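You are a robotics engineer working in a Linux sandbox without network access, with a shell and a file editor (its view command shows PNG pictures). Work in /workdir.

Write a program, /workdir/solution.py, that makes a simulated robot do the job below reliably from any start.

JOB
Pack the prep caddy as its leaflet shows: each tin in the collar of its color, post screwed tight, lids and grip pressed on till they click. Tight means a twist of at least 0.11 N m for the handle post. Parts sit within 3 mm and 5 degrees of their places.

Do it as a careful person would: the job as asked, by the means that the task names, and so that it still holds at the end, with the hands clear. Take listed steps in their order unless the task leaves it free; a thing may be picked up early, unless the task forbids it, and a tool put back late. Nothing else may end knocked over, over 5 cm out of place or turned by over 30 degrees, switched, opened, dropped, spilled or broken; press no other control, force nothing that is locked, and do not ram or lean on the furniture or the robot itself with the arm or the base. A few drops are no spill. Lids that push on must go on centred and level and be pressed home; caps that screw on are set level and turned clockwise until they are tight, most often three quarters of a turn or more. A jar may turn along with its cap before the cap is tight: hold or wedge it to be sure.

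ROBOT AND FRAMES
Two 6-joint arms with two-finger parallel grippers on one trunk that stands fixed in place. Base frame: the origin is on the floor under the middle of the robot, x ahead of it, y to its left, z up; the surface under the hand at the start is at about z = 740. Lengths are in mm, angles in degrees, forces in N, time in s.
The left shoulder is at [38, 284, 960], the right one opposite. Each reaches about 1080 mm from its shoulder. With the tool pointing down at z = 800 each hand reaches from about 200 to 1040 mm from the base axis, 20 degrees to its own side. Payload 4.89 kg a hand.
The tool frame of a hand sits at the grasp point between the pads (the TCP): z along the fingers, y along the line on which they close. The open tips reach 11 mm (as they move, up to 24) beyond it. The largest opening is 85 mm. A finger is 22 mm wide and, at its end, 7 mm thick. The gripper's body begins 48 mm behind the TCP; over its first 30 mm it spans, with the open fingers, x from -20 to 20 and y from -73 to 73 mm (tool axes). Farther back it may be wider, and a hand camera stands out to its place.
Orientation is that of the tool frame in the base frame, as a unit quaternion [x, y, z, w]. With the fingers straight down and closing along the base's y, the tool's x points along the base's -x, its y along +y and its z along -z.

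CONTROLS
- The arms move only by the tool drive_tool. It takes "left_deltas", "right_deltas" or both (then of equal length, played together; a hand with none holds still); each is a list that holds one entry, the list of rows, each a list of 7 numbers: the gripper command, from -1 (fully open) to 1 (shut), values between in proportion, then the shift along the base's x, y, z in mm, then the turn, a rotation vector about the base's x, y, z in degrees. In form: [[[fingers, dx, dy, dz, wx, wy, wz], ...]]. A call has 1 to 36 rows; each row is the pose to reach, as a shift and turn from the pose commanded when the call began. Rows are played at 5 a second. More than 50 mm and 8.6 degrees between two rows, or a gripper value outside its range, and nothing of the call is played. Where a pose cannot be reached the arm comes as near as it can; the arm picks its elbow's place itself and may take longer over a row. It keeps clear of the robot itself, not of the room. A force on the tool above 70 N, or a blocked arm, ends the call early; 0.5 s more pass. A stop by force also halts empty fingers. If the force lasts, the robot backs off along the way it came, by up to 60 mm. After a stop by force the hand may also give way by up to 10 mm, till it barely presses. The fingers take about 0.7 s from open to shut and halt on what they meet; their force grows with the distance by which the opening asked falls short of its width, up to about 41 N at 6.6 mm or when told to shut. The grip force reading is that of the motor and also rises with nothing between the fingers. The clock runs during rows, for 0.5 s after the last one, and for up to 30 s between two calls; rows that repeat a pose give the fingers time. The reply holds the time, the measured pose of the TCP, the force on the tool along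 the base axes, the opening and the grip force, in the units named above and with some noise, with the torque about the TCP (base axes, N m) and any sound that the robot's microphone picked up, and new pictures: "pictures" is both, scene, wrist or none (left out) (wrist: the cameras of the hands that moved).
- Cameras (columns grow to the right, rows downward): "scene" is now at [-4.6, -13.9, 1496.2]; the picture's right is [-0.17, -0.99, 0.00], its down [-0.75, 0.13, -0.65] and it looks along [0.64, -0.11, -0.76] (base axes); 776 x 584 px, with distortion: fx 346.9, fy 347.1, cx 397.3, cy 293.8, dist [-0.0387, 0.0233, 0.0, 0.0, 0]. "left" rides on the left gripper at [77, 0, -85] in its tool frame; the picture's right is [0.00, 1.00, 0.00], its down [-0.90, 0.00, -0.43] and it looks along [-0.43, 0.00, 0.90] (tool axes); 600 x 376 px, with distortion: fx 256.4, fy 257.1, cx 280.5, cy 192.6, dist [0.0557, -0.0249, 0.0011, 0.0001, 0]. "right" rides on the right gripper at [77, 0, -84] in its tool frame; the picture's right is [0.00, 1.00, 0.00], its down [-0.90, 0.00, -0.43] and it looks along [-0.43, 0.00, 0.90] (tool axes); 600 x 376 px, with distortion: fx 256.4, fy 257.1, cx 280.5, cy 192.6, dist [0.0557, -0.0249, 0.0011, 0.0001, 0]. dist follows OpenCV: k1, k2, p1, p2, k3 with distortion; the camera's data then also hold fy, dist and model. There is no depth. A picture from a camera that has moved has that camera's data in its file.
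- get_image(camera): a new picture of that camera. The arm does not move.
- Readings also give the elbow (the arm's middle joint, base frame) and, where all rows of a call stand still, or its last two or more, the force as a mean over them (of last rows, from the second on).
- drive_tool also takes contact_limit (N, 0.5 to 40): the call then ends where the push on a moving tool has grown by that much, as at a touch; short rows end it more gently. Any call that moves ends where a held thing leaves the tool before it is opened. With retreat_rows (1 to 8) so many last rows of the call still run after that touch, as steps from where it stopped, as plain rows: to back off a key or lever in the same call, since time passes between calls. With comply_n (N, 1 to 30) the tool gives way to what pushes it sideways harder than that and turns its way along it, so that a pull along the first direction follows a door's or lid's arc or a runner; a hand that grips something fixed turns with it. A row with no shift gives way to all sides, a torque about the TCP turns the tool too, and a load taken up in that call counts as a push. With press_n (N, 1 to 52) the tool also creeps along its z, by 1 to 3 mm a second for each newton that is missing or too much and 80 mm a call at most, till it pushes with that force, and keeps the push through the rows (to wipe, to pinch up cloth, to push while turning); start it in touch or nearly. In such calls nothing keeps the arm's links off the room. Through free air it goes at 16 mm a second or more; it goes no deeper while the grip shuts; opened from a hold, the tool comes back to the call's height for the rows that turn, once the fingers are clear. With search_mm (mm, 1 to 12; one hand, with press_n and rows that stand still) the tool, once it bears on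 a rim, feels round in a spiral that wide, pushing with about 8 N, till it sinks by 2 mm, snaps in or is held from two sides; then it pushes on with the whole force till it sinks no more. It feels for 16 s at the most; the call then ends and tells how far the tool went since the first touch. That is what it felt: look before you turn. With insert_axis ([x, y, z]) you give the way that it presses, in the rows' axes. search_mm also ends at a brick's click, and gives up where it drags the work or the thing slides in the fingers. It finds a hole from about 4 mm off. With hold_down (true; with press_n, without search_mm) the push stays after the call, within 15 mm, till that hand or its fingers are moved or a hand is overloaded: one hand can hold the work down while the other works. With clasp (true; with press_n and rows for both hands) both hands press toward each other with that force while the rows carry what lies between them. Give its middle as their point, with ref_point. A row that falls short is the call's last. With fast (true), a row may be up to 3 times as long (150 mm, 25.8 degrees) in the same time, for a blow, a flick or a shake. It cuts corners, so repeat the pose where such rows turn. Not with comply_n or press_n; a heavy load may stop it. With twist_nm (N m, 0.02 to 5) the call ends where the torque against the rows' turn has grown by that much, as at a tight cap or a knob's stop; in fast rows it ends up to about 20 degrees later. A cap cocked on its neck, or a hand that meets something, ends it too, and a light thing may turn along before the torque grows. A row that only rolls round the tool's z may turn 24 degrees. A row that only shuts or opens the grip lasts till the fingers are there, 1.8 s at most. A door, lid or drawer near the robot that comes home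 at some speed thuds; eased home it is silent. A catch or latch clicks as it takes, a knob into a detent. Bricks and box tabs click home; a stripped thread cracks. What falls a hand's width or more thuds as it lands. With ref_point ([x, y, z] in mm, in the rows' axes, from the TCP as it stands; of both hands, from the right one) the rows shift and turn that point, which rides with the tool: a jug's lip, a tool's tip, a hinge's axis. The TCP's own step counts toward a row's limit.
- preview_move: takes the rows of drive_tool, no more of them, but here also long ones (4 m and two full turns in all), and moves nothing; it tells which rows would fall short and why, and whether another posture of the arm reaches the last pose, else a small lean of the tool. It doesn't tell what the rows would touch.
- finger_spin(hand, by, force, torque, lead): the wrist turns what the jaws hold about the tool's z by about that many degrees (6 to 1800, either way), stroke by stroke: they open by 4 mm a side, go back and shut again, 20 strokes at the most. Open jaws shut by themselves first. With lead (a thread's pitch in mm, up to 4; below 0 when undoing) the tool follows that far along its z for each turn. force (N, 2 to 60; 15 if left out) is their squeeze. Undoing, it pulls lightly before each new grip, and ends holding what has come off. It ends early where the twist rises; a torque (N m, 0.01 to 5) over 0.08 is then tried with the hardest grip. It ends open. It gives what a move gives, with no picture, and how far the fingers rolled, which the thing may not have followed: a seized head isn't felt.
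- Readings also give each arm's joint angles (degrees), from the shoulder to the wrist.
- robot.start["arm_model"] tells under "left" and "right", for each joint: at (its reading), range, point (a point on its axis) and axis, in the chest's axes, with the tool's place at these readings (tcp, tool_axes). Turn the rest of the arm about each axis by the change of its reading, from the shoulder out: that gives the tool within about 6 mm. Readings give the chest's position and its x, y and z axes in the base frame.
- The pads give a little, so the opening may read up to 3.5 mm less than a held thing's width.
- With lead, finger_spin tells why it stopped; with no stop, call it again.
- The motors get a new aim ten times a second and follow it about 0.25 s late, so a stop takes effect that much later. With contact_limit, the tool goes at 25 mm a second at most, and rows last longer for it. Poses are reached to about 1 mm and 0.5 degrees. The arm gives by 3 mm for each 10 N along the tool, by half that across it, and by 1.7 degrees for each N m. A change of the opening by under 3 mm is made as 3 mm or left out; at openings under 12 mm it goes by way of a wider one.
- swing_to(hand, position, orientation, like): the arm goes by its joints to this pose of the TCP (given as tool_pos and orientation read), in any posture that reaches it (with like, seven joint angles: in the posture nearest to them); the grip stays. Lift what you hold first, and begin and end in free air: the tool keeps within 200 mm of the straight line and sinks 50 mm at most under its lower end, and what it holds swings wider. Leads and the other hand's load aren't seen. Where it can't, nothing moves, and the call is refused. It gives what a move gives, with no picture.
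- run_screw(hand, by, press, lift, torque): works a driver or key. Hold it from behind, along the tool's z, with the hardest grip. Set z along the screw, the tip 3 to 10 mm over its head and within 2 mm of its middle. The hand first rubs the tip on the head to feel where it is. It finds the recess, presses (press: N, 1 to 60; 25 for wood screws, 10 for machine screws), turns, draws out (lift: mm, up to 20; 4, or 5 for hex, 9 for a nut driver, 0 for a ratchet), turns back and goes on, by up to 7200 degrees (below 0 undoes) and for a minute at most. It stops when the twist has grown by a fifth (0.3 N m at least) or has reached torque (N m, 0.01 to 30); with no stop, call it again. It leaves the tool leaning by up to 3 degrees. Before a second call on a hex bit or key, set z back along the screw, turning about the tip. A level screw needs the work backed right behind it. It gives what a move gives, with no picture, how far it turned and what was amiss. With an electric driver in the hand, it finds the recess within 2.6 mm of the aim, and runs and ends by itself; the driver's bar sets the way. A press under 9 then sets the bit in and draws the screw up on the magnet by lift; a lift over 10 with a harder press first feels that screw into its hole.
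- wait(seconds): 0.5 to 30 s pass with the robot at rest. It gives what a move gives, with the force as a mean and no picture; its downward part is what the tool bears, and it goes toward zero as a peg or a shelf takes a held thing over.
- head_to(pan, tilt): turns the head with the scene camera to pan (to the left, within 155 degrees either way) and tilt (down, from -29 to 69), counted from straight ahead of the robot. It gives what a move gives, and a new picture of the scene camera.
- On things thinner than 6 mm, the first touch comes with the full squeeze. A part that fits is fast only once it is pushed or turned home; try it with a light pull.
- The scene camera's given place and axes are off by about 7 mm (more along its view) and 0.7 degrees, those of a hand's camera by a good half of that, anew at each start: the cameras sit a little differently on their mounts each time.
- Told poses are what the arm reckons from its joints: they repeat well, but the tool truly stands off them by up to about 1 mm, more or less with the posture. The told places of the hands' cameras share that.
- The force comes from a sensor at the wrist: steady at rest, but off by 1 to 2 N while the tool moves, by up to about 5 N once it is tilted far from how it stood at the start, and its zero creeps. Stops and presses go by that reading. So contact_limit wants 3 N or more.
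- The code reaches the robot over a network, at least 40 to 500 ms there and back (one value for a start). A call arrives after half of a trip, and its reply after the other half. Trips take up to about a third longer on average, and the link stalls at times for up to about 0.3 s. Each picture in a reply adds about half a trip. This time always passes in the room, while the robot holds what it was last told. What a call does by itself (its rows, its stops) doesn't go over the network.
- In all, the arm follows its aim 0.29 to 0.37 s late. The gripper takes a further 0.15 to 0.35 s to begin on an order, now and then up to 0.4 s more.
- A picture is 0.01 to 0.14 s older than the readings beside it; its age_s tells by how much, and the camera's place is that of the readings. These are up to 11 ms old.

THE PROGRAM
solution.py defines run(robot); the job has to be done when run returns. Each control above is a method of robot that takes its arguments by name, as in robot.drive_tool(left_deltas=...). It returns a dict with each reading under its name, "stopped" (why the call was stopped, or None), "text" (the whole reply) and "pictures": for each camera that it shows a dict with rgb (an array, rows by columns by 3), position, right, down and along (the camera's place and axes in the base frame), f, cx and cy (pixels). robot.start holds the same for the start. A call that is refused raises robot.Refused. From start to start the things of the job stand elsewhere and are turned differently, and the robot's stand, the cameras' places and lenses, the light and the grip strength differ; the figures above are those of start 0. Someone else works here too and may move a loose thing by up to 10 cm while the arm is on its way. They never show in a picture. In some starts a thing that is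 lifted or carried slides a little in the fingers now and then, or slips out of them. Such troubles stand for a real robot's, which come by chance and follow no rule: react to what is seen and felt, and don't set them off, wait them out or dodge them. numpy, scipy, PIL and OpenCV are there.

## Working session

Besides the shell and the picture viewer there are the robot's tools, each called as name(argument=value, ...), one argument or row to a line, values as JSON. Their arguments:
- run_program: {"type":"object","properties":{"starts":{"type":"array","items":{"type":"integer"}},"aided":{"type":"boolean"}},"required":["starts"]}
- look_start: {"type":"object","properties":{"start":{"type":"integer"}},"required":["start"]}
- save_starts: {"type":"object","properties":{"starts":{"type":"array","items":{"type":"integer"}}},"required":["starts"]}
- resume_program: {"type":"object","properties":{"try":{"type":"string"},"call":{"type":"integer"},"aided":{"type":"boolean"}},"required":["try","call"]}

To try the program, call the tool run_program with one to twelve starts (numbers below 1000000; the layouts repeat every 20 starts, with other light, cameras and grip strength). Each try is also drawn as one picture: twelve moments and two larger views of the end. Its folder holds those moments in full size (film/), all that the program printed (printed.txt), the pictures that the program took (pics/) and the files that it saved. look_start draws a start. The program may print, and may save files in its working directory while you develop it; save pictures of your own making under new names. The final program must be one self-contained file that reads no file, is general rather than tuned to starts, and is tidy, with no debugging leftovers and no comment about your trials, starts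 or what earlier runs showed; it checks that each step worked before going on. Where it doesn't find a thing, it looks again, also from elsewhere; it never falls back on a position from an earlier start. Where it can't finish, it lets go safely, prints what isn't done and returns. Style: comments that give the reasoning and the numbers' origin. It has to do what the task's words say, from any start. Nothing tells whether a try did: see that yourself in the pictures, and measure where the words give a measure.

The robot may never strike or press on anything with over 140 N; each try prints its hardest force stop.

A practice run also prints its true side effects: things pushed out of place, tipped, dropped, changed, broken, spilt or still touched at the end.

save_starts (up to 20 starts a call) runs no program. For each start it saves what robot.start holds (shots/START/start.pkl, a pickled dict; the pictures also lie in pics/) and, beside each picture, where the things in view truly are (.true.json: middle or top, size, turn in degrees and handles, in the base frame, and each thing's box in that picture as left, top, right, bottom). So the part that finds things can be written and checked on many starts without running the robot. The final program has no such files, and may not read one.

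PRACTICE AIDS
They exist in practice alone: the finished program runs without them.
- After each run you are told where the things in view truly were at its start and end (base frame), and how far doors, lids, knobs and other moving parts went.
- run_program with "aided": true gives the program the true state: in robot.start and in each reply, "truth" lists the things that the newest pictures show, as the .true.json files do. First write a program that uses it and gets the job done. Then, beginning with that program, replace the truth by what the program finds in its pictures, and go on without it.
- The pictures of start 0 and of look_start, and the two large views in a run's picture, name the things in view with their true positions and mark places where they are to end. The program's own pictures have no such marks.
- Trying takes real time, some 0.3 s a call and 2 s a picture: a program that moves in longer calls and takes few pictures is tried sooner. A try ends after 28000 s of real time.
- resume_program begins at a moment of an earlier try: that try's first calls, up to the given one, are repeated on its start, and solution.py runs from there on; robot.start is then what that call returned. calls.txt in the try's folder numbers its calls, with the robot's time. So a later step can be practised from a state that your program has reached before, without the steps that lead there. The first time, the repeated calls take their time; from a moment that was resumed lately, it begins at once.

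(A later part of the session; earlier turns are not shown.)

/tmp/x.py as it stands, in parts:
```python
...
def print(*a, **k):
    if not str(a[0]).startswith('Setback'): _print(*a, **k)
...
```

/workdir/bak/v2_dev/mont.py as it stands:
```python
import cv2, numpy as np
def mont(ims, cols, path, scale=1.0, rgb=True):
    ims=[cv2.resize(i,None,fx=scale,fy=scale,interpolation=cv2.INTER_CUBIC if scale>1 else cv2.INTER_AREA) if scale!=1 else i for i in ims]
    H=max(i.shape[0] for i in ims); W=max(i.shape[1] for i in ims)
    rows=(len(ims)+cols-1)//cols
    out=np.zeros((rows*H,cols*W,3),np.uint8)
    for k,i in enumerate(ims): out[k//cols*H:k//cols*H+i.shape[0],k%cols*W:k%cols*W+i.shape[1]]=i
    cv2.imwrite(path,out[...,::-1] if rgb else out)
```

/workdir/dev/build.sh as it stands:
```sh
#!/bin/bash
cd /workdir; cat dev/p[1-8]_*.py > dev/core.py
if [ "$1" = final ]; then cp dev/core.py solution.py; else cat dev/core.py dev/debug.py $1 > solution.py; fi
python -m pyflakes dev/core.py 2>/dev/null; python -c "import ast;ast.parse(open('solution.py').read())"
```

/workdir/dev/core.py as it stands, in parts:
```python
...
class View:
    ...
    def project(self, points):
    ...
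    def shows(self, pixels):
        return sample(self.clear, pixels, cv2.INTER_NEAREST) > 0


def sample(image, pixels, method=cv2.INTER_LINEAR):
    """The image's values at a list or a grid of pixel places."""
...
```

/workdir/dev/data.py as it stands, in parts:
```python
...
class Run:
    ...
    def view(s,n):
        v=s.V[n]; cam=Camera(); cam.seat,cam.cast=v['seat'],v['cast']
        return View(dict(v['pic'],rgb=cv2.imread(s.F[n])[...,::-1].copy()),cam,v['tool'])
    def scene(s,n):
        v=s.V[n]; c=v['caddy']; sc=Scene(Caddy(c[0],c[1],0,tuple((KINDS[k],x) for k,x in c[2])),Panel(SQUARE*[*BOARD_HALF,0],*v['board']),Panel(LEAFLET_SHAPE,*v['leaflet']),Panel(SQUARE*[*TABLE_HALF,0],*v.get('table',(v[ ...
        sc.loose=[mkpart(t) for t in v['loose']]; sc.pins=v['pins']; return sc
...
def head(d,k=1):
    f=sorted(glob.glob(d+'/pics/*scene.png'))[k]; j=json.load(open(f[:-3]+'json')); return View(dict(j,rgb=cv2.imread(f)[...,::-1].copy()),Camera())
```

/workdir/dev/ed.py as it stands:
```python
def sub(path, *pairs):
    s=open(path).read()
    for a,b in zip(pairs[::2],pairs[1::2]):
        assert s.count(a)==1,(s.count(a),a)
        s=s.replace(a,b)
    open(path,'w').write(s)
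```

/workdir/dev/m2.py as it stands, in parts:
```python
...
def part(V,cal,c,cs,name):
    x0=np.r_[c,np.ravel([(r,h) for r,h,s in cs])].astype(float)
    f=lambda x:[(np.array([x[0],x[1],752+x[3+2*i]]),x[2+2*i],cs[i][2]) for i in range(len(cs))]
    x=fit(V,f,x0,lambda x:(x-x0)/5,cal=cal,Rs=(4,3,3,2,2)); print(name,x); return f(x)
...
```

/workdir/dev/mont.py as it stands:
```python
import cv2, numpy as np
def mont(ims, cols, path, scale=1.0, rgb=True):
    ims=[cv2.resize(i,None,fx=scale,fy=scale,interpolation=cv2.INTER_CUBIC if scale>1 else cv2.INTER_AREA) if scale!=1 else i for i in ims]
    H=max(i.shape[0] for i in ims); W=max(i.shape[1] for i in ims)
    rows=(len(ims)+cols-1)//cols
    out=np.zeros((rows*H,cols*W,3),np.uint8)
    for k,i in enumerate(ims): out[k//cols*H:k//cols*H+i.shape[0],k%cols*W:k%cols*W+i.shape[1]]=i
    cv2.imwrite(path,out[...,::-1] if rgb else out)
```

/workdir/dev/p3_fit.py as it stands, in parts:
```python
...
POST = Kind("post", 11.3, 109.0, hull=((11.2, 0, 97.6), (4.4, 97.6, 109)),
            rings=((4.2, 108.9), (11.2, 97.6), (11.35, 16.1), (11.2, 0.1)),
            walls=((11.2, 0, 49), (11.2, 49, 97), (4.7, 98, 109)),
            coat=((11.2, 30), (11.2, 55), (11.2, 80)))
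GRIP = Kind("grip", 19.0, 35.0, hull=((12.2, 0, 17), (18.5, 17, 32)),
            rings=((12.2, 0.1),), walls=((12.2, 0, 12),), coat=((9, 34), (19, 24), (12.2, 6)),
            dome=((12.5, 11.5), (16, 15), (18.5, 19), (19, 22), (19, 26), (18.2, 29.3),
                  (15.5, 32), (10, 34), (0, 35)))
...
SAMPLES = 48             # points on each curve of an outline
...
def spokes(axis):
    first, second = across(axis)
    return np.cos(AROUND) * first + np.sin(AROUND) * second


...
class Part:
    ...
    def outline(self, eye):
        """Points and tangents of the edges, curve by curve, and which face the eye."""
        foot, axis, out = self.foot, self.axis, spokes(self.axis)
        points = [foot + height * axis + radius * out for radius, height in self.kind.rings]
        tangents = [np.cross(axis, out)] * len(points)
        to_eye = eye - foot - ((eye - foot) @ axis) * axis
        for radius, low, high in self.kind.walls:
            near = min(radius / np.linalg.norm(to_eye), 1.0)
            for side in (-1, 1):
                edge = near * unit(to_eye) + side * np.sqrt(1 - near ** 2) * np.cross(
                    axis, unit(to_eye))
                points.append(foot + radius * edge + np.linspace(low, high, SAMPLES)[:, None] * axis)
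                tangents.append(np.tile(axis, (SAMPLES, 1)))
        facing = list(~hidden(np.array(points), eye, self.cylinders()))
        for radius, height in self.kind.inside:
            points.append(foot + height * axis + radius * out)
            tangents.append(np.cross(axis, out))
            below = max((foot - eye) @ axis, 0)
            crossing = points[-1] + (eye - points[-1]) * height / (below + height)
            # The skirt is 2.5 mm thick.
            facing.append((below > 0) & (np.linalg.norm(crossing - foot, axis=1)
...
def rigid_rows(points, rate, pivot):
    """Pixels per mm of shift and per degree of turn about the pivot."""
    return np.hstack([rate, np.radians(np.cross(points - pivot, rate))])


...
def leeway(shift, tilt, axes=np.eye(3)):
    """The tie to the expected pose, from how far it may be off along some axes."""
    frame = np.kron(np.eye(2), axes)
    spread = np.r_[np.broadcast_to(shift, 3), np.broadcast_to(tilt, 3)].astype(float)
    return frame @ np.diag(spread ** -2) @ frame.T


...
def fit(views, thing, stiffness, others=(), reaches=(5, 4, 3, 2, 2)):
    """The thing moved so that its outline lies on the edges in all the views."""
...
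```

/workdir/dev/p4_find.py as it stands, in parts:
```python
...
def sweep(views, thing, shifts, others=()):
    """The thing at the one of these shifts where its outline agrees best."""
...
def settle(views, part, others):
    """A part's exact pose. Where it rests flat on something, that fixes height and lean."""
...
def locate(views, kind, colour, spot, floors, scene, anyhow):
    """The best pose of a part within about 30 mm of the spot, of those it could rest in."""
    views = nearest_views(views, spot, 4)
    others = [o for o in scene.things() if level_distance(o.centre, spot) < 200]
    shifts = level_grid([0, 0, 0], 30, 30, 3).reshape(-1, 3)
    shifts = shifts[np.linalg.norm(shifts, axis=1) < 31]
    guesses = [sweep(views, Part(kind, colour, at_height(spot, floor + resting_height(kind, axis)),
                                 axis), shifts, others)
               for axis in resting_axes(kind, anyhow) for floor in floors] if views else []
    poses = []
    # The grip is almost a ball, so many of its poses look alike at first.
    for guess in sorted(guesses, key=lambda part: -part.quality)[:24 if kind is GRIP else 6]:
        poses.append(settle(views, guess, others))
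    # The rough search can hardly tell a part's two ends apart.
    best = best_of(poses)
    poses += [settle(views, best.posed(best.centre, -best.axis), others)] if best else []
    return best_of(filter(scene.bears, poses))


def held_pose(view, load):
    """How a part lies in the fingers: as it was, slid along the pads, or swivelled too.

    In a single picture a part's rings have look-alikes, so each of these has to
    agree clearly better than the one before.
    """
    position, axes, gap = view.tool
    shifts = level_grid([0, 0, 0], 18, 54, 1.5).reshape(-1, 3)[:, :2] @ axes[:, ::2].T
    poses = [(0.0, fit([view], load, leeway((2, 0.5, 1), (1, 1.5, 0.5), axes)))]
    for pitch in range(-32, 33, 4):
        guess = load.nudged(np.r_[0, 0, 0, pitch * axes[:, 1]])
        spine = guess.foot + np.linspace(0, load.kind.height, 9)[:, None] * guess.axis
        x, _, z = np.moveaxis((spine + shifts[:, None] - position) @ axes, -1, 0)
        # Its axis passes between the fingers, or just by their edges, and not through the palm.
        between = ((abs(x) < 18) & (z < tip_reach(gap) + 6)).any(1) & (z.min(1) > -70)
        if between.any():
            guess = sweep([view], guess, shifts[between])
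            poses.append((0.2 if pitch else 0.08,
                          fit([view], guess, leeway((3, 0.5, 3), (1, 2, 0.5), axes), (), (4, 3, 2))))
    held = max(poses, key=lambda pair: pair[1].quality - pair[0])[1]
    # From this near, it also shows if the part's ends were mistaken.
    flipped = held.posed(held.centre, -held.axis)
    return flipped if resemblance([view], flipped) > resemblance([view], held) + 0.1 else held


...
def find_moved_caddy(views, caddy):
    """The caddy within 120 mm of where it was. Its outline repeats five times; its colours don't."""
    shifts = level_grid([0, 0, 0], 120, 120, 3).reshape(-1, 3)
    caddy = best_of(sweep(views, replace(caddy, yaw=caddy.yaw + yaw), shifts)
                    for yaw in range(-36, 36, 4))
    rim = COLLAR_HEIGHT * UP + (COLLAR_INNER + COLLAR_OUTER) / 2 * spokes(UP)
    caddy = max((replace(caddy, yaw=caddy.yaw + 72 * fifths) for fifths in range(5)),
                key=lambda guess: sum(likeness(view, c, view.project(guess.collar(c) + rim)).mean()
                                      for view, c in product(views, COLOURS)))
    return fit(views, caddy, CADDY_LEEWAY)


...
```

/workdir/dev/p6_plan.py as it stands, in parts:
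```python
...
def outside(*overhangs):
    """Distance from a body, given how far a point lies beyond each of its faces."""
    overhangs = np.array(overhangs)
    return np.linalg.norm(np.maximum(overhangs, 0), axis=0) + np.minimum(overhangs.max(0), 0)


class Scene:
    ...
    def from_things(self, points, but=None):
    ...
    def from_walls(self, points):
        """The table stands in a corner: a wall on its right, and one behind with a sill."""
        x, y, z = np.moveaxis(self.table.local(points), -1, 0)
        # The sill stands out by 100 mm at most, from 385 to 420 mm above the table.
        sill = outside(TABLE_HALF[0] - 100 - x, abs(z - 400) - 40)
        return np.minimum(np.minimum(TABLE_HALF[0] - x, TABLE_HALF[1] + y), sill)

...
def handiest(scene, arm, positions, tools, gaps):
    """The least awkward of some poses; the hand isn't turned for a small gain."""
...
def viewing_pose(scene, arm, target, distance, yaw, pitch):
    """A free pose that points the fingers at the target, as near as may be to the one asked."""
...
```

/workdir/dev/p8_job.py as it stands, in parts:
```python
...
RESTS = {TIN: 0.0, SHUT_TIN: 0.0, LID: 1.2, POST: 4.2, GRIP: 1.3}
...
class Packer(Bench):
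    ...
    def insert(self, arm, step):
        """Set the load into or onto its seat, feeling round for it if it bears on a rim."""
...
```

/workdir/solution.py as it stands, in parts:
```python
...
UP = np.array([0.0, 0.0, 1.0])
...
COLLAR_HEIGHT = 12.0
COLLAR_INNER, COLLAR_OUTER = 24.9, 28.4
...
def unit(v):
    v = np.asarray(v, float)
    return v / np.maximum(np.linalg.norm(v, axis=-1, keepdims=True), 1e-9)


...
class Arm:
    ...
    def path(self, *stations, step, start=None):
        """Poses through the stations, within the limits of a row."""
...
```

```bash
cd /workdir && cat dev/p7_look.py
```

```text
# ---------------------------------------------------------------- looking round

STEPS = (*product((TIN, LID), COLOURS), (POST, None), (GRIP, None))

# Stands for the hand's camera: (distance of the TCP from the target, yaw, pitch).
CALIBRATION_STANDS = ((162, 0, 0), (117, 80, 0), (117, -80, 0), (57, 0, 0), (82, 0, 25),
                      (97, 0, -20))
CLOSE_STANDS = ((130, 75, 20), (130, -75, 20), (140, 0, 0))
WIDE_STANDS = ((180, 70, 12), (180, -70, 12), (200, 0, 0))


class Bench:
    """The robot at its table: it gets about and keeps the scene up to date."""

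    def __init__(self, robot):
        self.robot = robot
        self.arms = [Arm(robot, "right"), Arm(robot, "left")]
        self.scene = None
        self.steps = list(STEPS)
        self.ready = False      # whether the cameras are calibrated and the table surveyed
        self.busy = self.arms[0]        # the arm that is over the table; the other is parked
        self.lost = []          # places from which a part has gone

    def arm_for(self, point):
        return self.arms[int(point[1] > self.scene.caddy.centre[1])]

    def park(self, arm):
        pose = PARKING * [1, arm.side, 1], downward()
        arm.move(*(route(self.scene, arm, *pose) if self.scene else [pose]))

    def travel(self, arm, position, axes):
        if self.busy is not arm:
            self.park(self.busy)
        self.busy = arm
        arm.move(*route(self.scene, arm, position, axes), step=30.0 if arm.in_hand else 45.0)

    def watch(self, arm, target, stands):
        """Pictures of a place from those of the stands that the hand can get near."""
        views = []
        for stand in stands:
            pose = viewing_pose(self.scene, arm, target, *stand)
            if pose:
                self.travel(arm, *pose)
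                if arm.gap < FULL_GAP / 2 and not arm.in_hand:
                    arm.open_to(FULL_GAP)       # shut fingers would hide the middle
                views.append(arm.look())
        return views

    def glance(self, pan=0.0, tilt=50.0):
        return View(self.robot.head_to(pan=pan, tilt=tilt)["pictures"]["scene"], Camera())

    def set_up(self):
        """Find the caddy with the head, calibrate the hands' cameras on it, find the rest."""
        for arm in sorted(self.arms, key=lambda arm: arm is not self.busy):
            self.park(arm)
        for pan, tilt in ((0, 50), (20, 42), (-20, 58)):
            view = self.glance(pan, tilt)
            caddy = spot_caddy(view)
            # Real collars score over 0.3, chance rings of colour under 0.2.
            if caddy.quality > 0.24:
                break
        else:
            raise Setback("the caddy is nowhere to be seen")
        board = find_top([view], BOARD_HALF, BOARD_Z, caddy)
        scene = self.scene = Scene(caddy, board, find_leaflet([view], board),
                                   find_top([view], TABLE_HALF, TABLE_Z, caddy))
        views = []
        for arm in self.arms:
            close_ups = self.watch(arm, scene.caddy.centre, CALIBRATION_STANDS)
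            if len(close_ups) < 4:
                raise Setback("a hand can't get over the caddy")
            scene.caddy = calibrate(close_ups, scene.caddy)
            # With the seat right, the collars' outlines agree by 0.8 in every view.
            if scene.caddy.quality < 0.55:
                raise Setback("the pictures of the caddy don't agree")
            views += close_ups[:1] + self.survey(arm)
        # The head's error in placing the caddy is its error in placing the table, too.
        scene.table.centre += np.clip(scene.caddy.centre - caddy.centre, -25, 25)
        scene.board = find_top(views, BOARD_HALF, BOARD_Z, scene.caddy)
        scene.leaflet = find_leaflet(nearest_views(views, scene.leaflet.centre, 6), scene.board)
        self.gather(views, scene.board.centre, (270, 560))
        # The post comes standing on a pin, which stays in the board.
        scene.pins = [(part.foot, UP, 5.0, 14.0) for part in scene.loose if part.kind is POST]
        self.ready = True

    def survey(self, arm):
        """Overlapping pictures of an arm's half of the board and the table round it."""
        offsets = ((140, 190), (0, 190), (-140, 190), (-140, 360), (0, 360), (140, 360))
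        return [view for x, y in offsets for view in self.watch(
            arm, self.scene.board.centre + [x, y * arm.side, 0], WIDE_STANDS[-1:])]

    def open_steps(self):
        done = self.scene.caddy.fitted if self.scene else ()
        return [step for step in self.steps if step not in done]

    def next_steps(self):
        """The leaflet leaves the order free among the tins and among the lids."""
        return [step for step in self.open_steps() if step[0] is self.open_steps()[0][0]]

    def occupant(self, seat):
        """The part, if any, that is on its seat but hasn't been made fast and checked."""
        return next((p for p in self.scene.loose if (p.kind, p.colour) == (seat.kind, seat.colour)
                     and p.tilt < 5 and level_distance(p.centre, seat.centre) < 3
                     and abs(p.floor - seat.floor) < 6), None)

    def missing(self):
        wanted = [(kind, colour_of(kind, collar)) for kind, collar in self.open_steps()]
        for part in self.scene.loose:
            wanted.remove((part.kind, part.colour))
        return wanted

    def gather(self, views, middle, half):
        """Add the missing parts that the views show; each find uncovers fainter ones."""
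        while True:
            found = find_parts(views, self.missing(), middle, half, self.scene)
            sure = [part for part in found if part.quality > FOUND]
            self.scene.loose += sure
            if not sure:
                break
        for part in found:
            close_ups = self.watch(self.arm_for(part.centre), part.centre, CLOSE_STANDS)
            self.scene.loose += [seen for seen in find_parts(
                close_ups, [(part.kind, part.colour)], part.centre, (60, 60), self.scene)
                if seen.quality > FOUND]

    def review(self, views, but=None):
        """Strike off the loose parts that these pictures should show, but don't."""
        for part in [p for p in self.scene.loose if p is not but]:
            others = self.scene.things(part)
            telling = [view for view in views if in_plain_sight(view, part, others)]
            if telling:
                seen = fit(telling, part, leeway((2, 2, 1), 3), others, (3, 2))
                if resemblance(telling, seen, others) < GONE:
                    self.lose(part)

    def lose(self, part):
        self.scene.loose.remove(part)
        self.lost.append(part.centre)

    def look_round(self, spot):
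        spot = at_height(spot, BOARD_Z)
        views = self.watch(self.arm_for(spot), spot, WIDE_STANDS)
        self.review(views)
        self.gather(views, spot, (200, 200))

    def look_into(self, seat):
        """Pictures of a seat from right above it."""
        top = seat.foot + seat.kind.height * UP
        return self.watch(self.busy, top, [(50, 0, 0)]) or self.watch(
            self.arm_for(top), top, [(50, 0, 0)])

    def recover(self):
        """Look for what is missing: where it was, in its seat, where the head sees it, all over."""
        spots = self.lost[::-1]
        for i, spot in enumerate(spots):
            if self.missing() and all(level_distance(spot, s) > 40 for s in spots[:i]):
                self.look_round(spot)
        for step in self.next_steps():
            seat = self.scene.caddy.seat(*step)
            # The pale beans in an open tin pass for a lid's window by up to 0.35.
            least = 0.41 if seat.kind is LID else THERE
            if ((seat.kind, seat.colour) in self.missing() and not self.occupant(seat)
                    and seated(self.look_into(seat), seat, self.scene.things()) > least):
                self.scene.loose.append(seat)
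        if self.missing():
            self.park(self.busy)
            spots = candidate_spots([self.glance()], self.missing(), self.scene.board.centre,
                                    (400, 800), self.scene)
            for _, _, spot in spots[:4]:
                if self.missing():
                    self.look_round(spot)
        if self.missing():
            views = [view for arm in self.arms for view in self.survey(arm)]
            self.review(views)
            self.gather(views, self.scene.board.centre, (330, 620))
        self.lost = []

    def update(self, part, seen):
        """Replace a loose part by the way it has just been seen."""
        if seen.quality < THERE:
            self.lose(part)
            raise Setback(f"the {part} is no longer where it was")
        self.scene = self.scene.after(part, seen)
        return seen

    def inspect(self, part):
        """A part's pose from above, and from the sides too if it may not be standing flat."""
        # From above, the grip looks much the same however it lies.
        unsure = part.tilt > 1 or part.kind is GRIP
        views = self.watch(self.arm_for(part.centre), part.centre,
                           CLOSE_STANDS if unsure else CLOSE_STANDS[-1:])
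        self.review(views[-1:], part)
        seen = settle(views, part, self.scene.things(part))
        if unsure:
            anew = locate(views, part.kind, part.colour, part.centre, [part.floor],
                          self.scene.after(part, None), anyhow=True)
            seen = best_of([seen, anew or seen])
        return self.update(part, seen), views

    def follow_caddy(self, view, others=()):
        """Bring the caddy's place up to date; it is loose, and each part may nudge it."""
        caddy = fit([view], self.scene.caddy, leeway((1, 1, 0.01), (0.001, 0.001, 0.5)), others)
        if caddy.quality > FOUND:
            self.scene.caddy = caddy
            return
        caddy = find_moved_caddy(self.watch(self.busy, caddy.centre, WIDE_STANDS) or [view], caddy)
        if caddy.quality > FOUND:
            self.scene.caddy = caddy
        raise Setback("the caddy isn't seen where it was")
```

```bash
cd /workdir && rm -rf bak/v3_dev && cp -r dev bak/v3_dev && awk 'length>100{print FILENAME":"FNR": "length": "$0}' dev/p[1-8]_*.py; python -m pyflakes dev/core.py; python - <<'E'
import re,ast
src=open('/workdir/dev/core.py').read()
t=ast.parse(src)
names=set()
for n in ast.walk(t):
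    if isinstance(n,(ast.FunctionDef,ast.ClassDef)): names.add(n.name)
    if isinstance(n,ast.Name) and isinstance(n.ctx,ast.Store): names.add(n.id)
    if isinstance(n,ast.alias): names.add(n.asname or n.name)
    if isinstance(n,ast.arg): names.add(n.arg)
    if isinstance(n,ast.Attribute) and isinstance(n.ctx,ast.Store): names.add(n.attr)
for n in sorted(names):
    c=len(re.findall(r'\b'+n+r'\b',src))
    if c<2: print('unused',n)
# unused locals/args per function
for f in ast.walk(t):
    if isinstance(f,ast.FunctionDef):
        st={n.id for n in ast.walk(f) if isinstance(n,ast.Name) and isinstance(n.ctx,ast.Store)}|{a.arg for a in f.args.args}
        ld={n.id for n in ast.walk(f) if isinstance(n,ast.Name) and isinstance(n.ctx,ast.Load)}
        u=st-ld-{'_','self'}
        if u: print(f.name,u)
E
ls runs/019_start60 runs/019_start60/pics | head -30
```

```text
dev/p3_fit.py:116: 101:                 points.append(foot + radius * edge + np.linspace(low, high, SAMPLES)[:, None] * axis)
dev/p3_fit.py:359: 101:             seat_rows = -rigid_rows(points, rate, view.position) @ np.kron(np.eye(2), view.told_axes)
dev/p4_find.py:152: 101:                           fit([view], guess, leeway((3, 0.5, 3), (1, 2, 0.5), axes), (), (4, 3, 2))))
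dev/p4_find.py:254: 101:     """The caddy within 120 mm of where it was. Its outline repeats five times; its colours don't."""
dev/p6_plan.py:67: 101:         distance = outside((z * run - x * rise) / np.hypot(run, rise), abs(y) - half_width, z - rise)
dev/p6_plan.py:71: 105:             distance = np.minimum(distance, outside(out - radius, abs(height - length / 2) - length / 2))
dev/p6_plan.py:95: 103:         free = (np.minimum(self.from_things(points, but), self.from_walls(points) - 15) - radii).min(1)
dev/p6_plan.py:365: 101:     return next(filter(None, (viewing_pose(scene, arm, spot, 130, 0, 0) for spot in spots)), arm.aim)
dev/p8_job.py:178: 101:         position, axes = handiest(self.scene, arm, positions[0] + RESTS[POST] * UP, tools[0], (gap,))
unused __str__
runs/019_start60:
calls.txt
film
film.png
log.txt
pics
printed.txt
solution.py
views.pkl

runs/019_start60/pics:
000_left.json
000_left.png
000_right.json
000_right.png
000_scene.json
000_scene.png
003_scene.json
003_scene.png
006_right.json
006_right.png
008_right.json
008_right.png
012_right.json
012_right.png
014_right.json
014_right.png
017_right.json
017_right.png
020_right.json
python3.13: No module named pyflakes
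```

View /workdir/runs/019_start69/film.png

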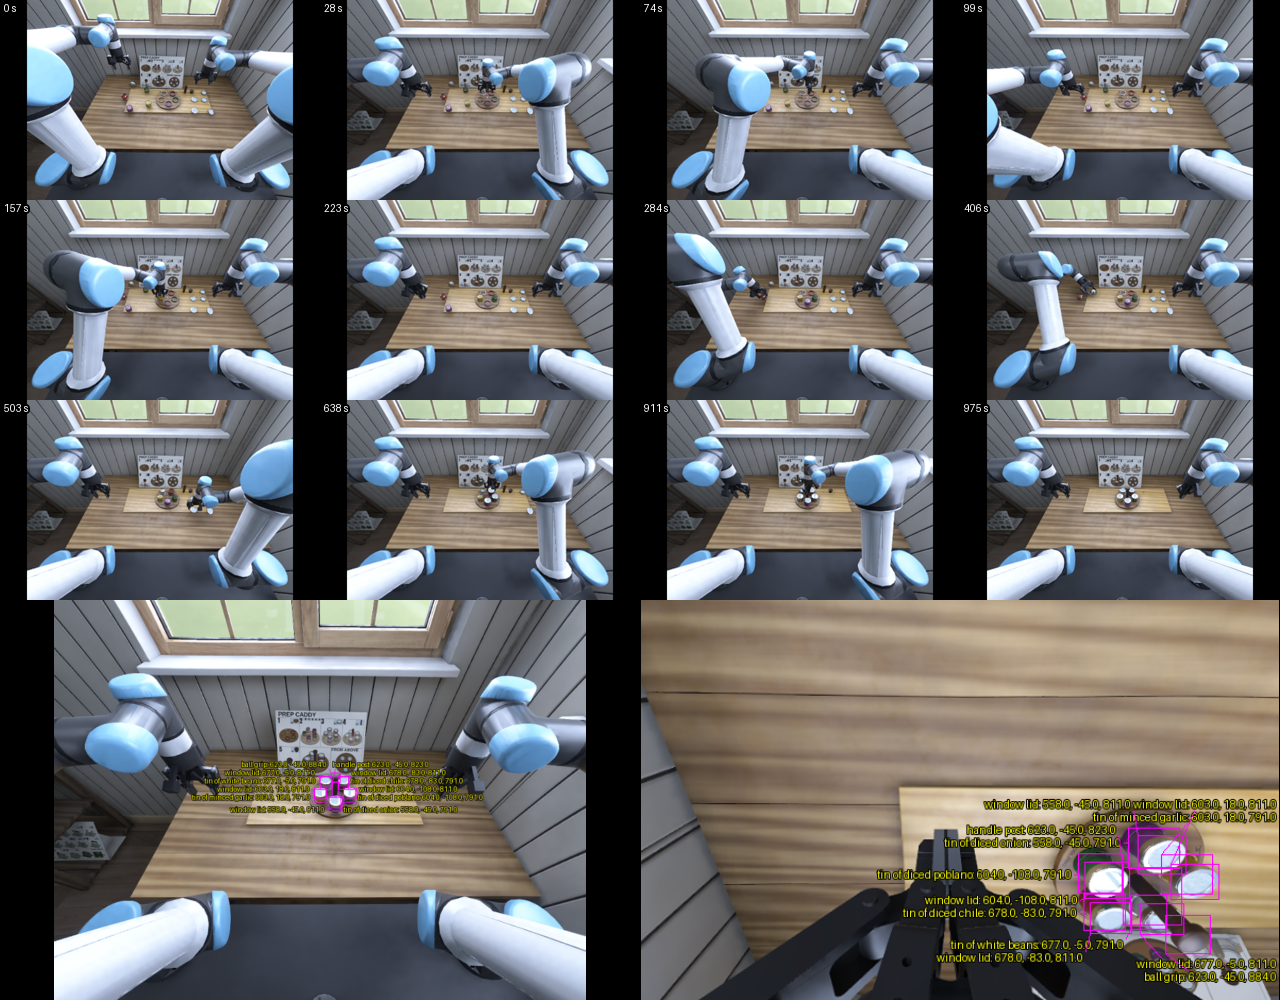

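```bash
cd /workdir && ls runs | head -12; ls *.png dev/*.png /tmp/*.png 2>/dev/null | grep -i leaf; cat dev/data.py | head -60; cat dev/debug.py
```

```text
002_start0
003_start0
004_start22
004_start23
004_start25
004_start29
004_start31
004_start32
004_start34
004_start36
005_start40
006_start40
import sys,pickle,time,glob,json; sys.path.insert(0,'dev')
from core import *
from mont import mont
np.set_printoptions(precision=2,suppress=True,linewidth=200)
NAMES={'onion':(TIN,'purple'),'poblano':(TIN,'green'),'chile':(TIN,'red'),'beans':(TIN,'white'),'garlic':(TIN,'yellow'),'lid':(LID,'glass'),'post':(POST,'brown'),'grip':(GRIP,'brown')}
def truth(s):
    T={}
    for c in ['scene','left','right']:
        for t in json.load(open(f'shots/{s%20}/pics/000_{c}.true.json'))['things']: T[(t['name'],tuple(t['centre']))]=t
    return list(T.values())
def surveys():
    cal=pickle.load(open('dev/cal004.pkl','rb'))
    for f in sorted(glob.glob('runs/004*/log.pkl')):
        L=pickle.load(open(f,'rb')); s=int(f.split('start')[1].split('/')[0]); V={}
        for h in ('left','right'):
            cam=Camera(); cam.seat,c,w=cal[f,h]; cam.cast=w[1:]-[0.13,-0.09]
            V[h]=[View(p,cam,(p['tcp'],p['R'],p['gap'])) for p in L if p['cam']==h]
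        yield s,V,c
def draw(view,things,box=None,k=2,others=()):
    im=cv2.resize(view.rgb,None,fx=k,fy=k,interpolation=cv2.INTER_CUBIC)
    for t in things:
        _,px,_,l=trace(view,t,others)
        for u in px[:,::2][l[:,::2]>0]: cv2.circle(im,tuple(np.round(u*k+(k-1)/2).astype(int)),1,(0,255,255),-1)
    if box:
        u=np.round(view.project(things[0].centre)*k).astype(int); im=np.pad(im,((box*k,)*2,(box*k,)*2,(0,0))); u=np.clip(u,0,[600*k,376*k]); im=im[u[1]:u[1]+2*box*k,u[0]:u[0]+2*box*k]
    return im
KINDS={k.name:k for k in (TIN,LID,POST,GRIP,SHUT_TIN)}
def mkpart(t): return t and Part(KINDS[t[0]],*t[1:])
class Run:
    def __init__(s,pat):
        s.dir=sorted(glob.glob(f'runs/*{pat}'))[-1]; s.V={v['n']:v for v in pickle.load(open(s.dir+'/views.pkl','rb'))}
        F=sorted((f for f in glob.glob(s.dir+'/pics/*.png') if 'scene' not in f and '/000_' not in f),key=lambda f:int(f.split('/')[-1].split('_')[0])); s.F=dict(zip(s.V,F[-len(s.V):]))
    def view(s,n):
        v=s.V[n]; cam=Camera(); cam.seat,cam.cast=v['seat'],v['cast']
        return View(dict(v['pic'],rgb=cv2.imread(s.F[n])[...,::-1].copy()),cam,v['tool'])
    def scene(s,n):
        v=s.V[n]; c=v['caddy']; sc=Scene(Caddy(c[0],c[1],0,tuple((KINDS[k],x) for k,x in c[2])),Panel(SQUARE*[*BOARD_HALF,0],*v['board']),Panel(LEAFLET_SHAPE,*v['leaflet']),Panel(SQUARE*[*TABLE_HALF,0],*v.get('table',(v['board'][0]-[30,0,12],0.0))))
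        sc.loose=[mkpart(t) for t in v['loose']]; sc.pins=v['pins']; return sc
    def load(s,n): return mkpart(s.V[n]['load'])
def P(p): return 'None' if p is None else f"{p}{p.centre.round(1)} t{p.tilt:.1f}@{np.degrees(np.arctan2(p.axis[1], p.axis[0])):.0f} q{p.quality:.2f}"
def head(d,k=1):
    f=sorted(glob.glob(d+'/pics/*scene.png'))[k]; j=json.load(open(f[:-3]+'json')); return View(dict(j,rgb=cv2.imread(f)[...,::-1].copy()),Camera())


# ======== development logging (not in the final file)
import builtins as _b, pickle as _pk, time as _tm, traceback as _tb, copy as _cp
np.set_printoptions(precision=1, suppress=True, linewidth=200)
_L = open('log.txt', 'w'); _V = []; _S = {'n': 0, 'P': None, 't': 0, 'truth': None}
def print(*a, **k):
    if str(a[0]).startswith('Not done') and _S.setdefault('nd', a[0]) != a[0]: return
    _b.print(*a, **k)
def _log(*a): print(f"[{_S['n']} {_S['t']:.0f}s]", *a, file=_L, flush=True)
def _p(p): return 'None' if p is None else f"{p}{p.centre} t{p.tilt:.1f}@{np.degrees(np.arctan2(p.axis[1], p.axis[0])):.0f} q{p.quality:.2f}"
def _R(R): return f"lean{angle_between(R[:,2],-UP):.0f} yaw{np.degrees(np.arctan2(-R[0,1],R[1,1])):.0f}"
def _t(p): return p and (p.kind.name, p.colour, p.centre, p.axis, p.quality)
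class _Rob:
    def __init__(s, r): s._r = r; s.start = r.start; s.Refused = r.Refused
    def __getattr__(s, k):
        f = getattr(s._r, k)
        def g(**kw):
            r = f(**kw); _S['n'] += 1; _S['t'] = r.get('time_s', _S['t']); _S['last'] = r
            h = kw.get('hand') or ('left' if 'left_deltas' in kw else 'right')
            opt = {a: b for a, b in kw.items() if 'deltas' not in a and a != 'insert_axis'}
            if k in ('drive_tool', 'finger_spin'):
                x = [l for l in r['text'].split('\n') if not l.startswith(('time_s', 'left_', 'right_', 'chest', 'head p')) and 'mean' not in l and 'joints allow' not in l]
                x = ' | '.join(x).replace('the force on the tool changed by as much as was asked', 'TOUCH')
                if 'TOUCH' in x: x = 'TOUCH ' + str(r.get('heard') or '')
                if opt or x: _log('    ', h[0], opt, r[h + '_tool_pos'], 'F', r[h + '_ft_force'], 'gap', r[h + '_finger_gap'], x[:330])
            return r
        return g
def _wrap(o, name, after=None, before=None):
    f = getattr(o, name) if not isinstance(o, dict) else o[name]
    def g(*a, **k):
        if before: before(*a, **k)
        r = f(*a, **k)
        if after: after(r, *a, **k)
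        return r
    if isinstance(o, dict): o[name] = g
    else: setattr(o, name, g)
def _look(v, arm):
    sc = _S['P'].scene; pic = {k: x for k, x in _S['last']['pictures'][arm.name].items() if k != 'rgb'}
    _V.append(dict(n=_S['n'], cam=arm.name, pic=pic, tool=v.tool, seat=arm.camera.seat.copy(), cast=arm.camera.cast.copy(), truth=_S['last'].get('truth'),
                   load=_t(arm.load), loose=[_t(p) for p in sc.loose], caddy=(sc.caddy.centre, sc.caddy.yaw, [(k.name, c) for k, c in sc.caddy.fitted]),
                   board=(sc.board.centre, sc.board.yaw), leaflet=(sc.leaflet.centre, sc.leaflet.yaw), pins=list(sc.pins), table=(sc.table.centre, sc.table.yaw),
                   where=[f.name for f in _tb.extract_stack() if f.name != 'g'][-4:-1]))
_wrap(Arm, 'look', _look)
_wrap(globals(), 'calibrate', lambda r, v, c: _log('cal', len(v), r.centre, round(r.yaw, 1), round(r.quality, 2), v[0].camera.seat, 'from', c.centre, round(c.quality, 2)))
_wrap(globals(), 'find_parts', lambda r, v, w, *a: _log('found', len(r), 'of', len(w), 'in', len(v), '; '.join(map(_p, r))))
_wrap(globals(), 'seated', lambda r, v, seat, o: _log('  seated', seat, round(r, 2)))
_wrap(Bench, 'set_up', lambda r, s: _log('board', s.scene.board.centre, 'leaflet', s.scene.leaflet.centre, round(s.scene.leaflet.quality, 2), 'table', s.scene.table.centre - s.scene.board.centre, round(s.scene.table.yaw, 1), round(s.scene.table.quality, 2)))
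_wrap(Bench, 'update', before=lambda s, a, b: _log('  seen', _p(b), 'd', b and b.centre - a.centre))
_wrap(Bench, 'lose', before=lambda s, p: _log('  LOSE', _p(p)))
_wrap(Bench, 'follow_caddy', lambda r, s, *a: _log('  caddy', s.scene.caddy.centre, round(s.scene.caddy.yaw, 1), round(s.scene.caddy.quality, 2)))
_wrap(Packer, 'choose', lambda r, s: _log('STEP', r[0][0].name, r[0][1], _p(r[1])))
_wrap(Packer, 'pick', before=lambda s, r, p, v: _log('  plan', r.arm.name, _R(r.axes), 'gap', r.gap, 'cost', round(r.cost), '' if s.scene.caddy.lies_under(r.goal) else 'RESTAGE ' + _p(r.goal), '' if r.part is p else 'BALL'))
_wrap(globals(), 'plan_making_way', lambda r, *a: _log('  plan MAKE WAY', r[1] and _p(r[1].part)))
_wrap(globals(), 'hidden_grip', lambda r, *a: _log('found hidden', _p(r)))
_wrap(globals(), 'plan_push', lambda r, *a: _log('  plan DRAG', r[0], r[2]))
_wrap(globals(), 'held_pose', lambda r, v, o: _log('  load', _p(r), 'slid', (r.centre - o.centre) @ v.tool[1], round(angle_between(r.axis, o.axis), 1), 'gap', v.tool[2]))
_wrap(Packer, 'lower', lambda r, *a: _log('  proud', round(r, 1)))
_wrap(Packer, '__init__', lambda r, s, *a: _S.update(P=s))
_wrap(Setback, '__init__', lambda r, s, *a: _log('  SETBACK', *a, [f.name for f in _tb.extract_stack() if f.name != 'g'][-5:-1]))
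_run = run
def run(robot):
    t0 = _tm.process_time()
    try: _run(_Rob(robot))
    except Exception: _log(_tb.format_exc()); print('CRASH', _tb.format_exc()[-400:])
    _pk.dump(_V, open('views.pkl', 'wb')); _log('END cpu', round(_tm.process_time() - t0), 'pics', len(_V))
```

```bash
cd /workdir && cat > dev/tleaf.py <<'E'
from data import *
ims=[]
for pat in ['019_start60','019_start62','019_start65','019_start67']:
    r=Run(pat); last=max(r.V); lf=r.scene(last).leaflet
    c=lf.corners
    u,v=np.meshgrid(np.linspace(0,1,630),np.linspace(0,1,445))
    pts=c[2]+u[...,None]*(c[3]-c[2])+v[...,None]*(c[1]-c[2])
    best=None
    acc=np.zeros((445,630,3)); w=np.zeros((445,630))
    for n in list(r.V)[:40]:
        V=r.view(n); px=V.project(pts); ok=V.shows(px)
        res=np.minimum(np.linalg.norm(np.gradient(px,axis=0),axis=-1),np.linalg.norm(np.gradient(px,axis=1),axis=-1))*ok
        sc=res.mean()
        if best is None or sc>best[0]: best=(sc,sample(V.rgb,px,cv2.INTER_CUBIC))
    H=head(r.dir); 
    ims.append(best[1])
cv2.imwrite('/tmp/leaf.png',np.vstack([np.hstack(ims[:2]),np.hstack(ims[2:])])[...,::-1])
E
python dev/tleaf.py
```

```text
(no output)
```

View /tmp/leaf.png

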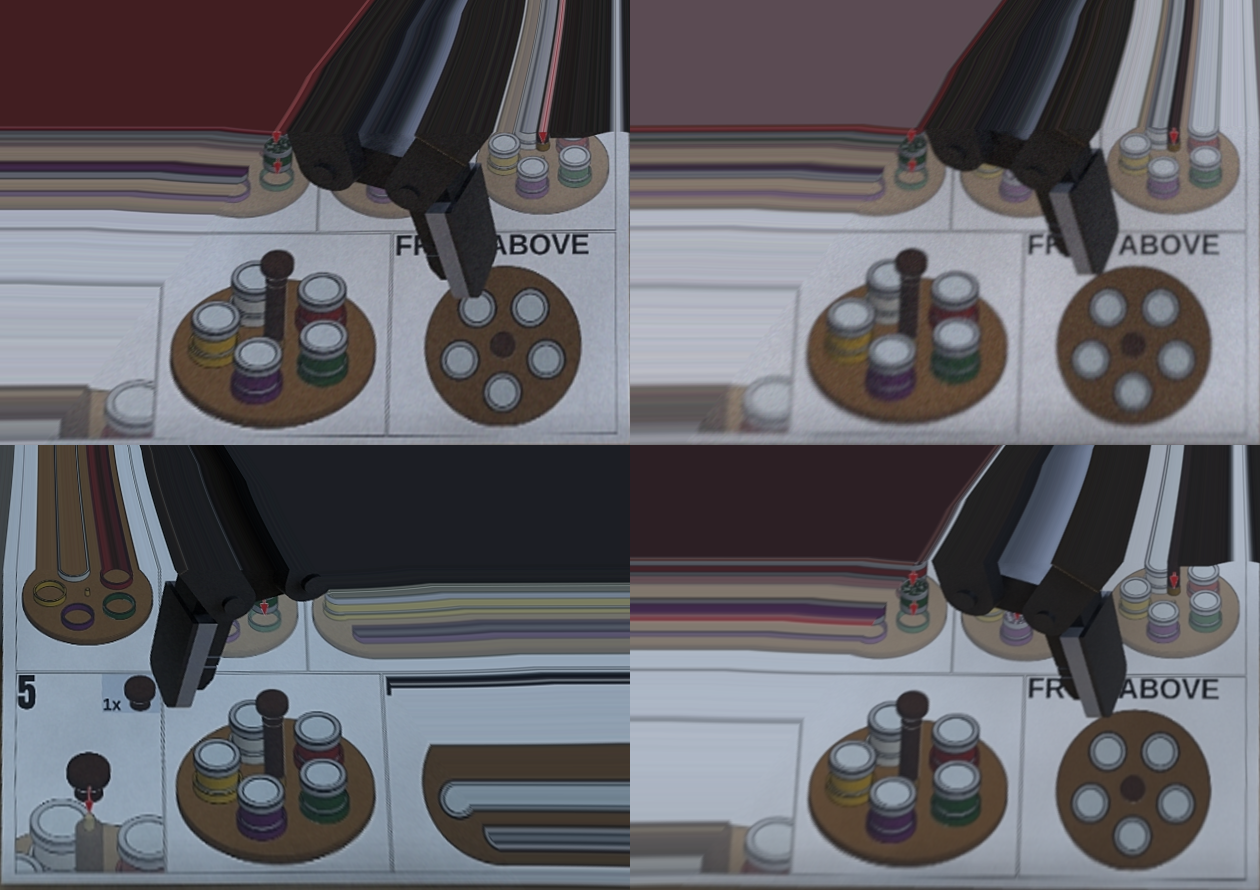

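```bash
cd /workdir && cat > /tmp/e.py <<'E'
import sys; sys.path.insert(0,'dev')
from ed import sub
sub('dev/p3_fit.py',
"""            near = min(radius / np.linalg.norm(to_eye), 1.0)
            for side in (-1, 1):
                edge = near * unit(to_eye) + side * np.sqrt(1 - near ** 2) * np.cross(
                    axis, unit(to_eye))
                points.append(foot + radius * edge + np.linspace(low, high, SAMPLES)[:, None] * axis)
""",
"""            near = min(radius / np.linalg.norm(to_eye), 1.0)
            aside = np.sqrt(1 - near ** 2) * np.cross(axis, unit(to_eye))
            spine = foot + np.linspace(low, high, SAMPLES)[:, None] * axis
            for side in (-1, 1):
                points.append(spine + radius * (near * unit(to_eye) + side * aside))
""",
"""            seat_rows = -rigid_rows(points, rate, view.position) @ np.kron(np.eye(2), view.told_axes)
""",
"""            own_axes = np.kron(np.eye(2), view.told_axes)
            seat_rows = -rigid_rows(points, rate, view.position) @ own_axes
""")
sub('dev/p4_find.py',
"""            guess = sweep([view], guess, shifts[between])
            poses.append((0.2 if pitch else 0.08,
                          fit([view], guess, leeway((3, 0.5, 3), (1, 2, 0.5), axes), (), (4, 3, 2))))
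""",
"""            guess = fit([view], sweep([view], guess, shifts[between]),
                        leeway((3, 0.5, 3), (1, 2, 0.5), axes), (), (4, 3, 2))
            poses.append((0.2 if pitch else 0.08, guess))
""",
'''    """The caddy within 120 mm of where it was. Its outline repeats five times; its colours don't."""
''',
'''    """The caddy within 120 mm of where it was."""
''',
"""    rim = COLLAR_HEIGHT * UP + (COLLAR_INNER + COLLAR_OUTER) / 2 * spokes(UP)
""",
"""    # Its outline repeats five times round; its colours don't.
    rim = COLLAR_HEIGHT * UP + (COLLAR_INNER + COLLAR_OUTER) / 2 * spokes(UP)
""",
"""    poses = []
    # The grip is almost a ball, so many of its poses look alike at first.
    for guess in sorted(guesses, key=lambda part: -part.quality)[:24 if kind is GRIP else 6]:
        poses.append(settle(views, guess, others))
""",
"""    guesses.sort(key=lambda part: -part.quality)
    # The grip is almost a ball, so many of its poses look alike at first.
    poses = [settle(views, guess, others) for guess in guesses[:24 if kind is GRIP else 6]]
""")
sub('dev/p6_plan.py',
"""        distance = outside((z * run - x * rise) / np.hypot(run, rise), abs(y) - half_width, z - rise)
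""",
"""        before_leaflet = (z * run - x * rise) / np.hypot(run, rise)
        distance = outside(before_leaflet, abs(y) - half_width, z - rise)
""",
"""            distance = np.minimum(distance, outside(out - radius, abs(height - length / 2) - length / 2))
""",
"""            past_ends = abs(height - length / 2) - length / 2
            distance = np.minimum(distance, outside(out - radius, past_ends))
""",
"""        free = (np.minimum(self.from_things(points, but), self.from_walls(points) - 15) - radii).min(1)
        free = np.minimum(free, self.from_walls(joints[:, 3:5]).min(1) - 115)
""",
"""        free = np.minimum(self.from_things(points, but), self.from_walls(points) - 15) - radii
        free = np.minimum(free.min(1), self.from_walls(joints[:, 3:5]).min(1) - 115)
""",
"""    return next(filter(None, (viewing_pose(scene, arm, spot, 130, 0, 0) for spot in spots)), arm.aim)
""",
"""    poses = (viewing_pose(scene, arm, spot, 130, 0, 0) for spot in spots)
    return next(filter(None, poses), arm.aim)
""")
sub('dev/p8_job.py',
"""        position, axes = handiest(self.scene, arm, positions[0] + RESTS[POST] * UP, tools[0], (gap,))
""",
"""        position, axes = handiest(self.scene, arm, positions[0] + RESTS[POST] * UP, tools[0], [gap])
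""")
E
python /tmp/e.py && dev/build.sh final && awk 'length>100{print FILENAME":"FNR": "length": "$0}' solution.py; wc solution.py; grep -n -i -E "trial|start [0-9]|debug|earlier run|practice|truth|open\(" solution.py; python - <<'E'
import re
s=open('/workdir/solution.py').read()
print(len(re.findall(r'\n\n\n\n',s)), [l for l in s.split('\n') if l!=l.rstrip()][:3])
E
grep -n "heard\|TOUCH snap\|snap" runs/019_start67/log.txt | cut -c1-200 | head -20; grep -n "torque" runs/019_start67/log.txt | cut -c1-500
```

```text
 2024 12335 97565 solution.py
0 []
104:[236 591s]      r {'press_n': 25, 'comply_n': 3} [555.7, 4.8, 840.0] F [-2.0, -1.1, 24.1] gap 0.0 heard: snap
118:[260 636s]      r {'press_n': 25, 'comply_n': 3} [600.7, -57.1, 840.2] F [-2.8, -0.4, 26.0] gap 0.0 heard: snap
132:[284 680s]      r {'press_n': 25, 'comply_n': 3} [676.2, -33.0, 840.0] F [-2.1, -0.4, 24.2] gap 0.0 heard: snap
146:[308 725s]      r {'press_n': 25, 'comply_n': 3} [676.0, 44.6, 839.7] F [-2.3, -0.9, 25.2] gap 0.0 heard: snap
161:[334 774s]      r {'press_n': 25, 'comply_n': 3} [602.2, 69.4, 840.0] F [-1.8, -1.5, 24.2] gap 0.0 heard: snap
185:[378 980s]      r {'contact_limit': 5.0} [622.0, 5.2, 900.6] F [0.4, -1.2, -1.2] gap 37.7 TOUCH snap
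174:[357 885s]      r {'hand': 'right', 'by': 1440, 'force': 30, 'torque': 0.18, 'lead': 1.25} [622.5, 5.2, 857.7] F [0.5, -0.2, 0.4] gap 34.8 fingers rolled: 1020.0 | strokes: 7
175:[358 934s]      r {'hand': 'right', 'by': 1440, 'force': 30, 'torque': 0.18, 'lead': 1.25} [622.9, 5.5, 857.2] F [1.1, -0.3, 0.2] gap 34.5 fingers rolled: 405.0 | strokes: 5 | stopped: the twist at the wrist rose to the torque asked for
```

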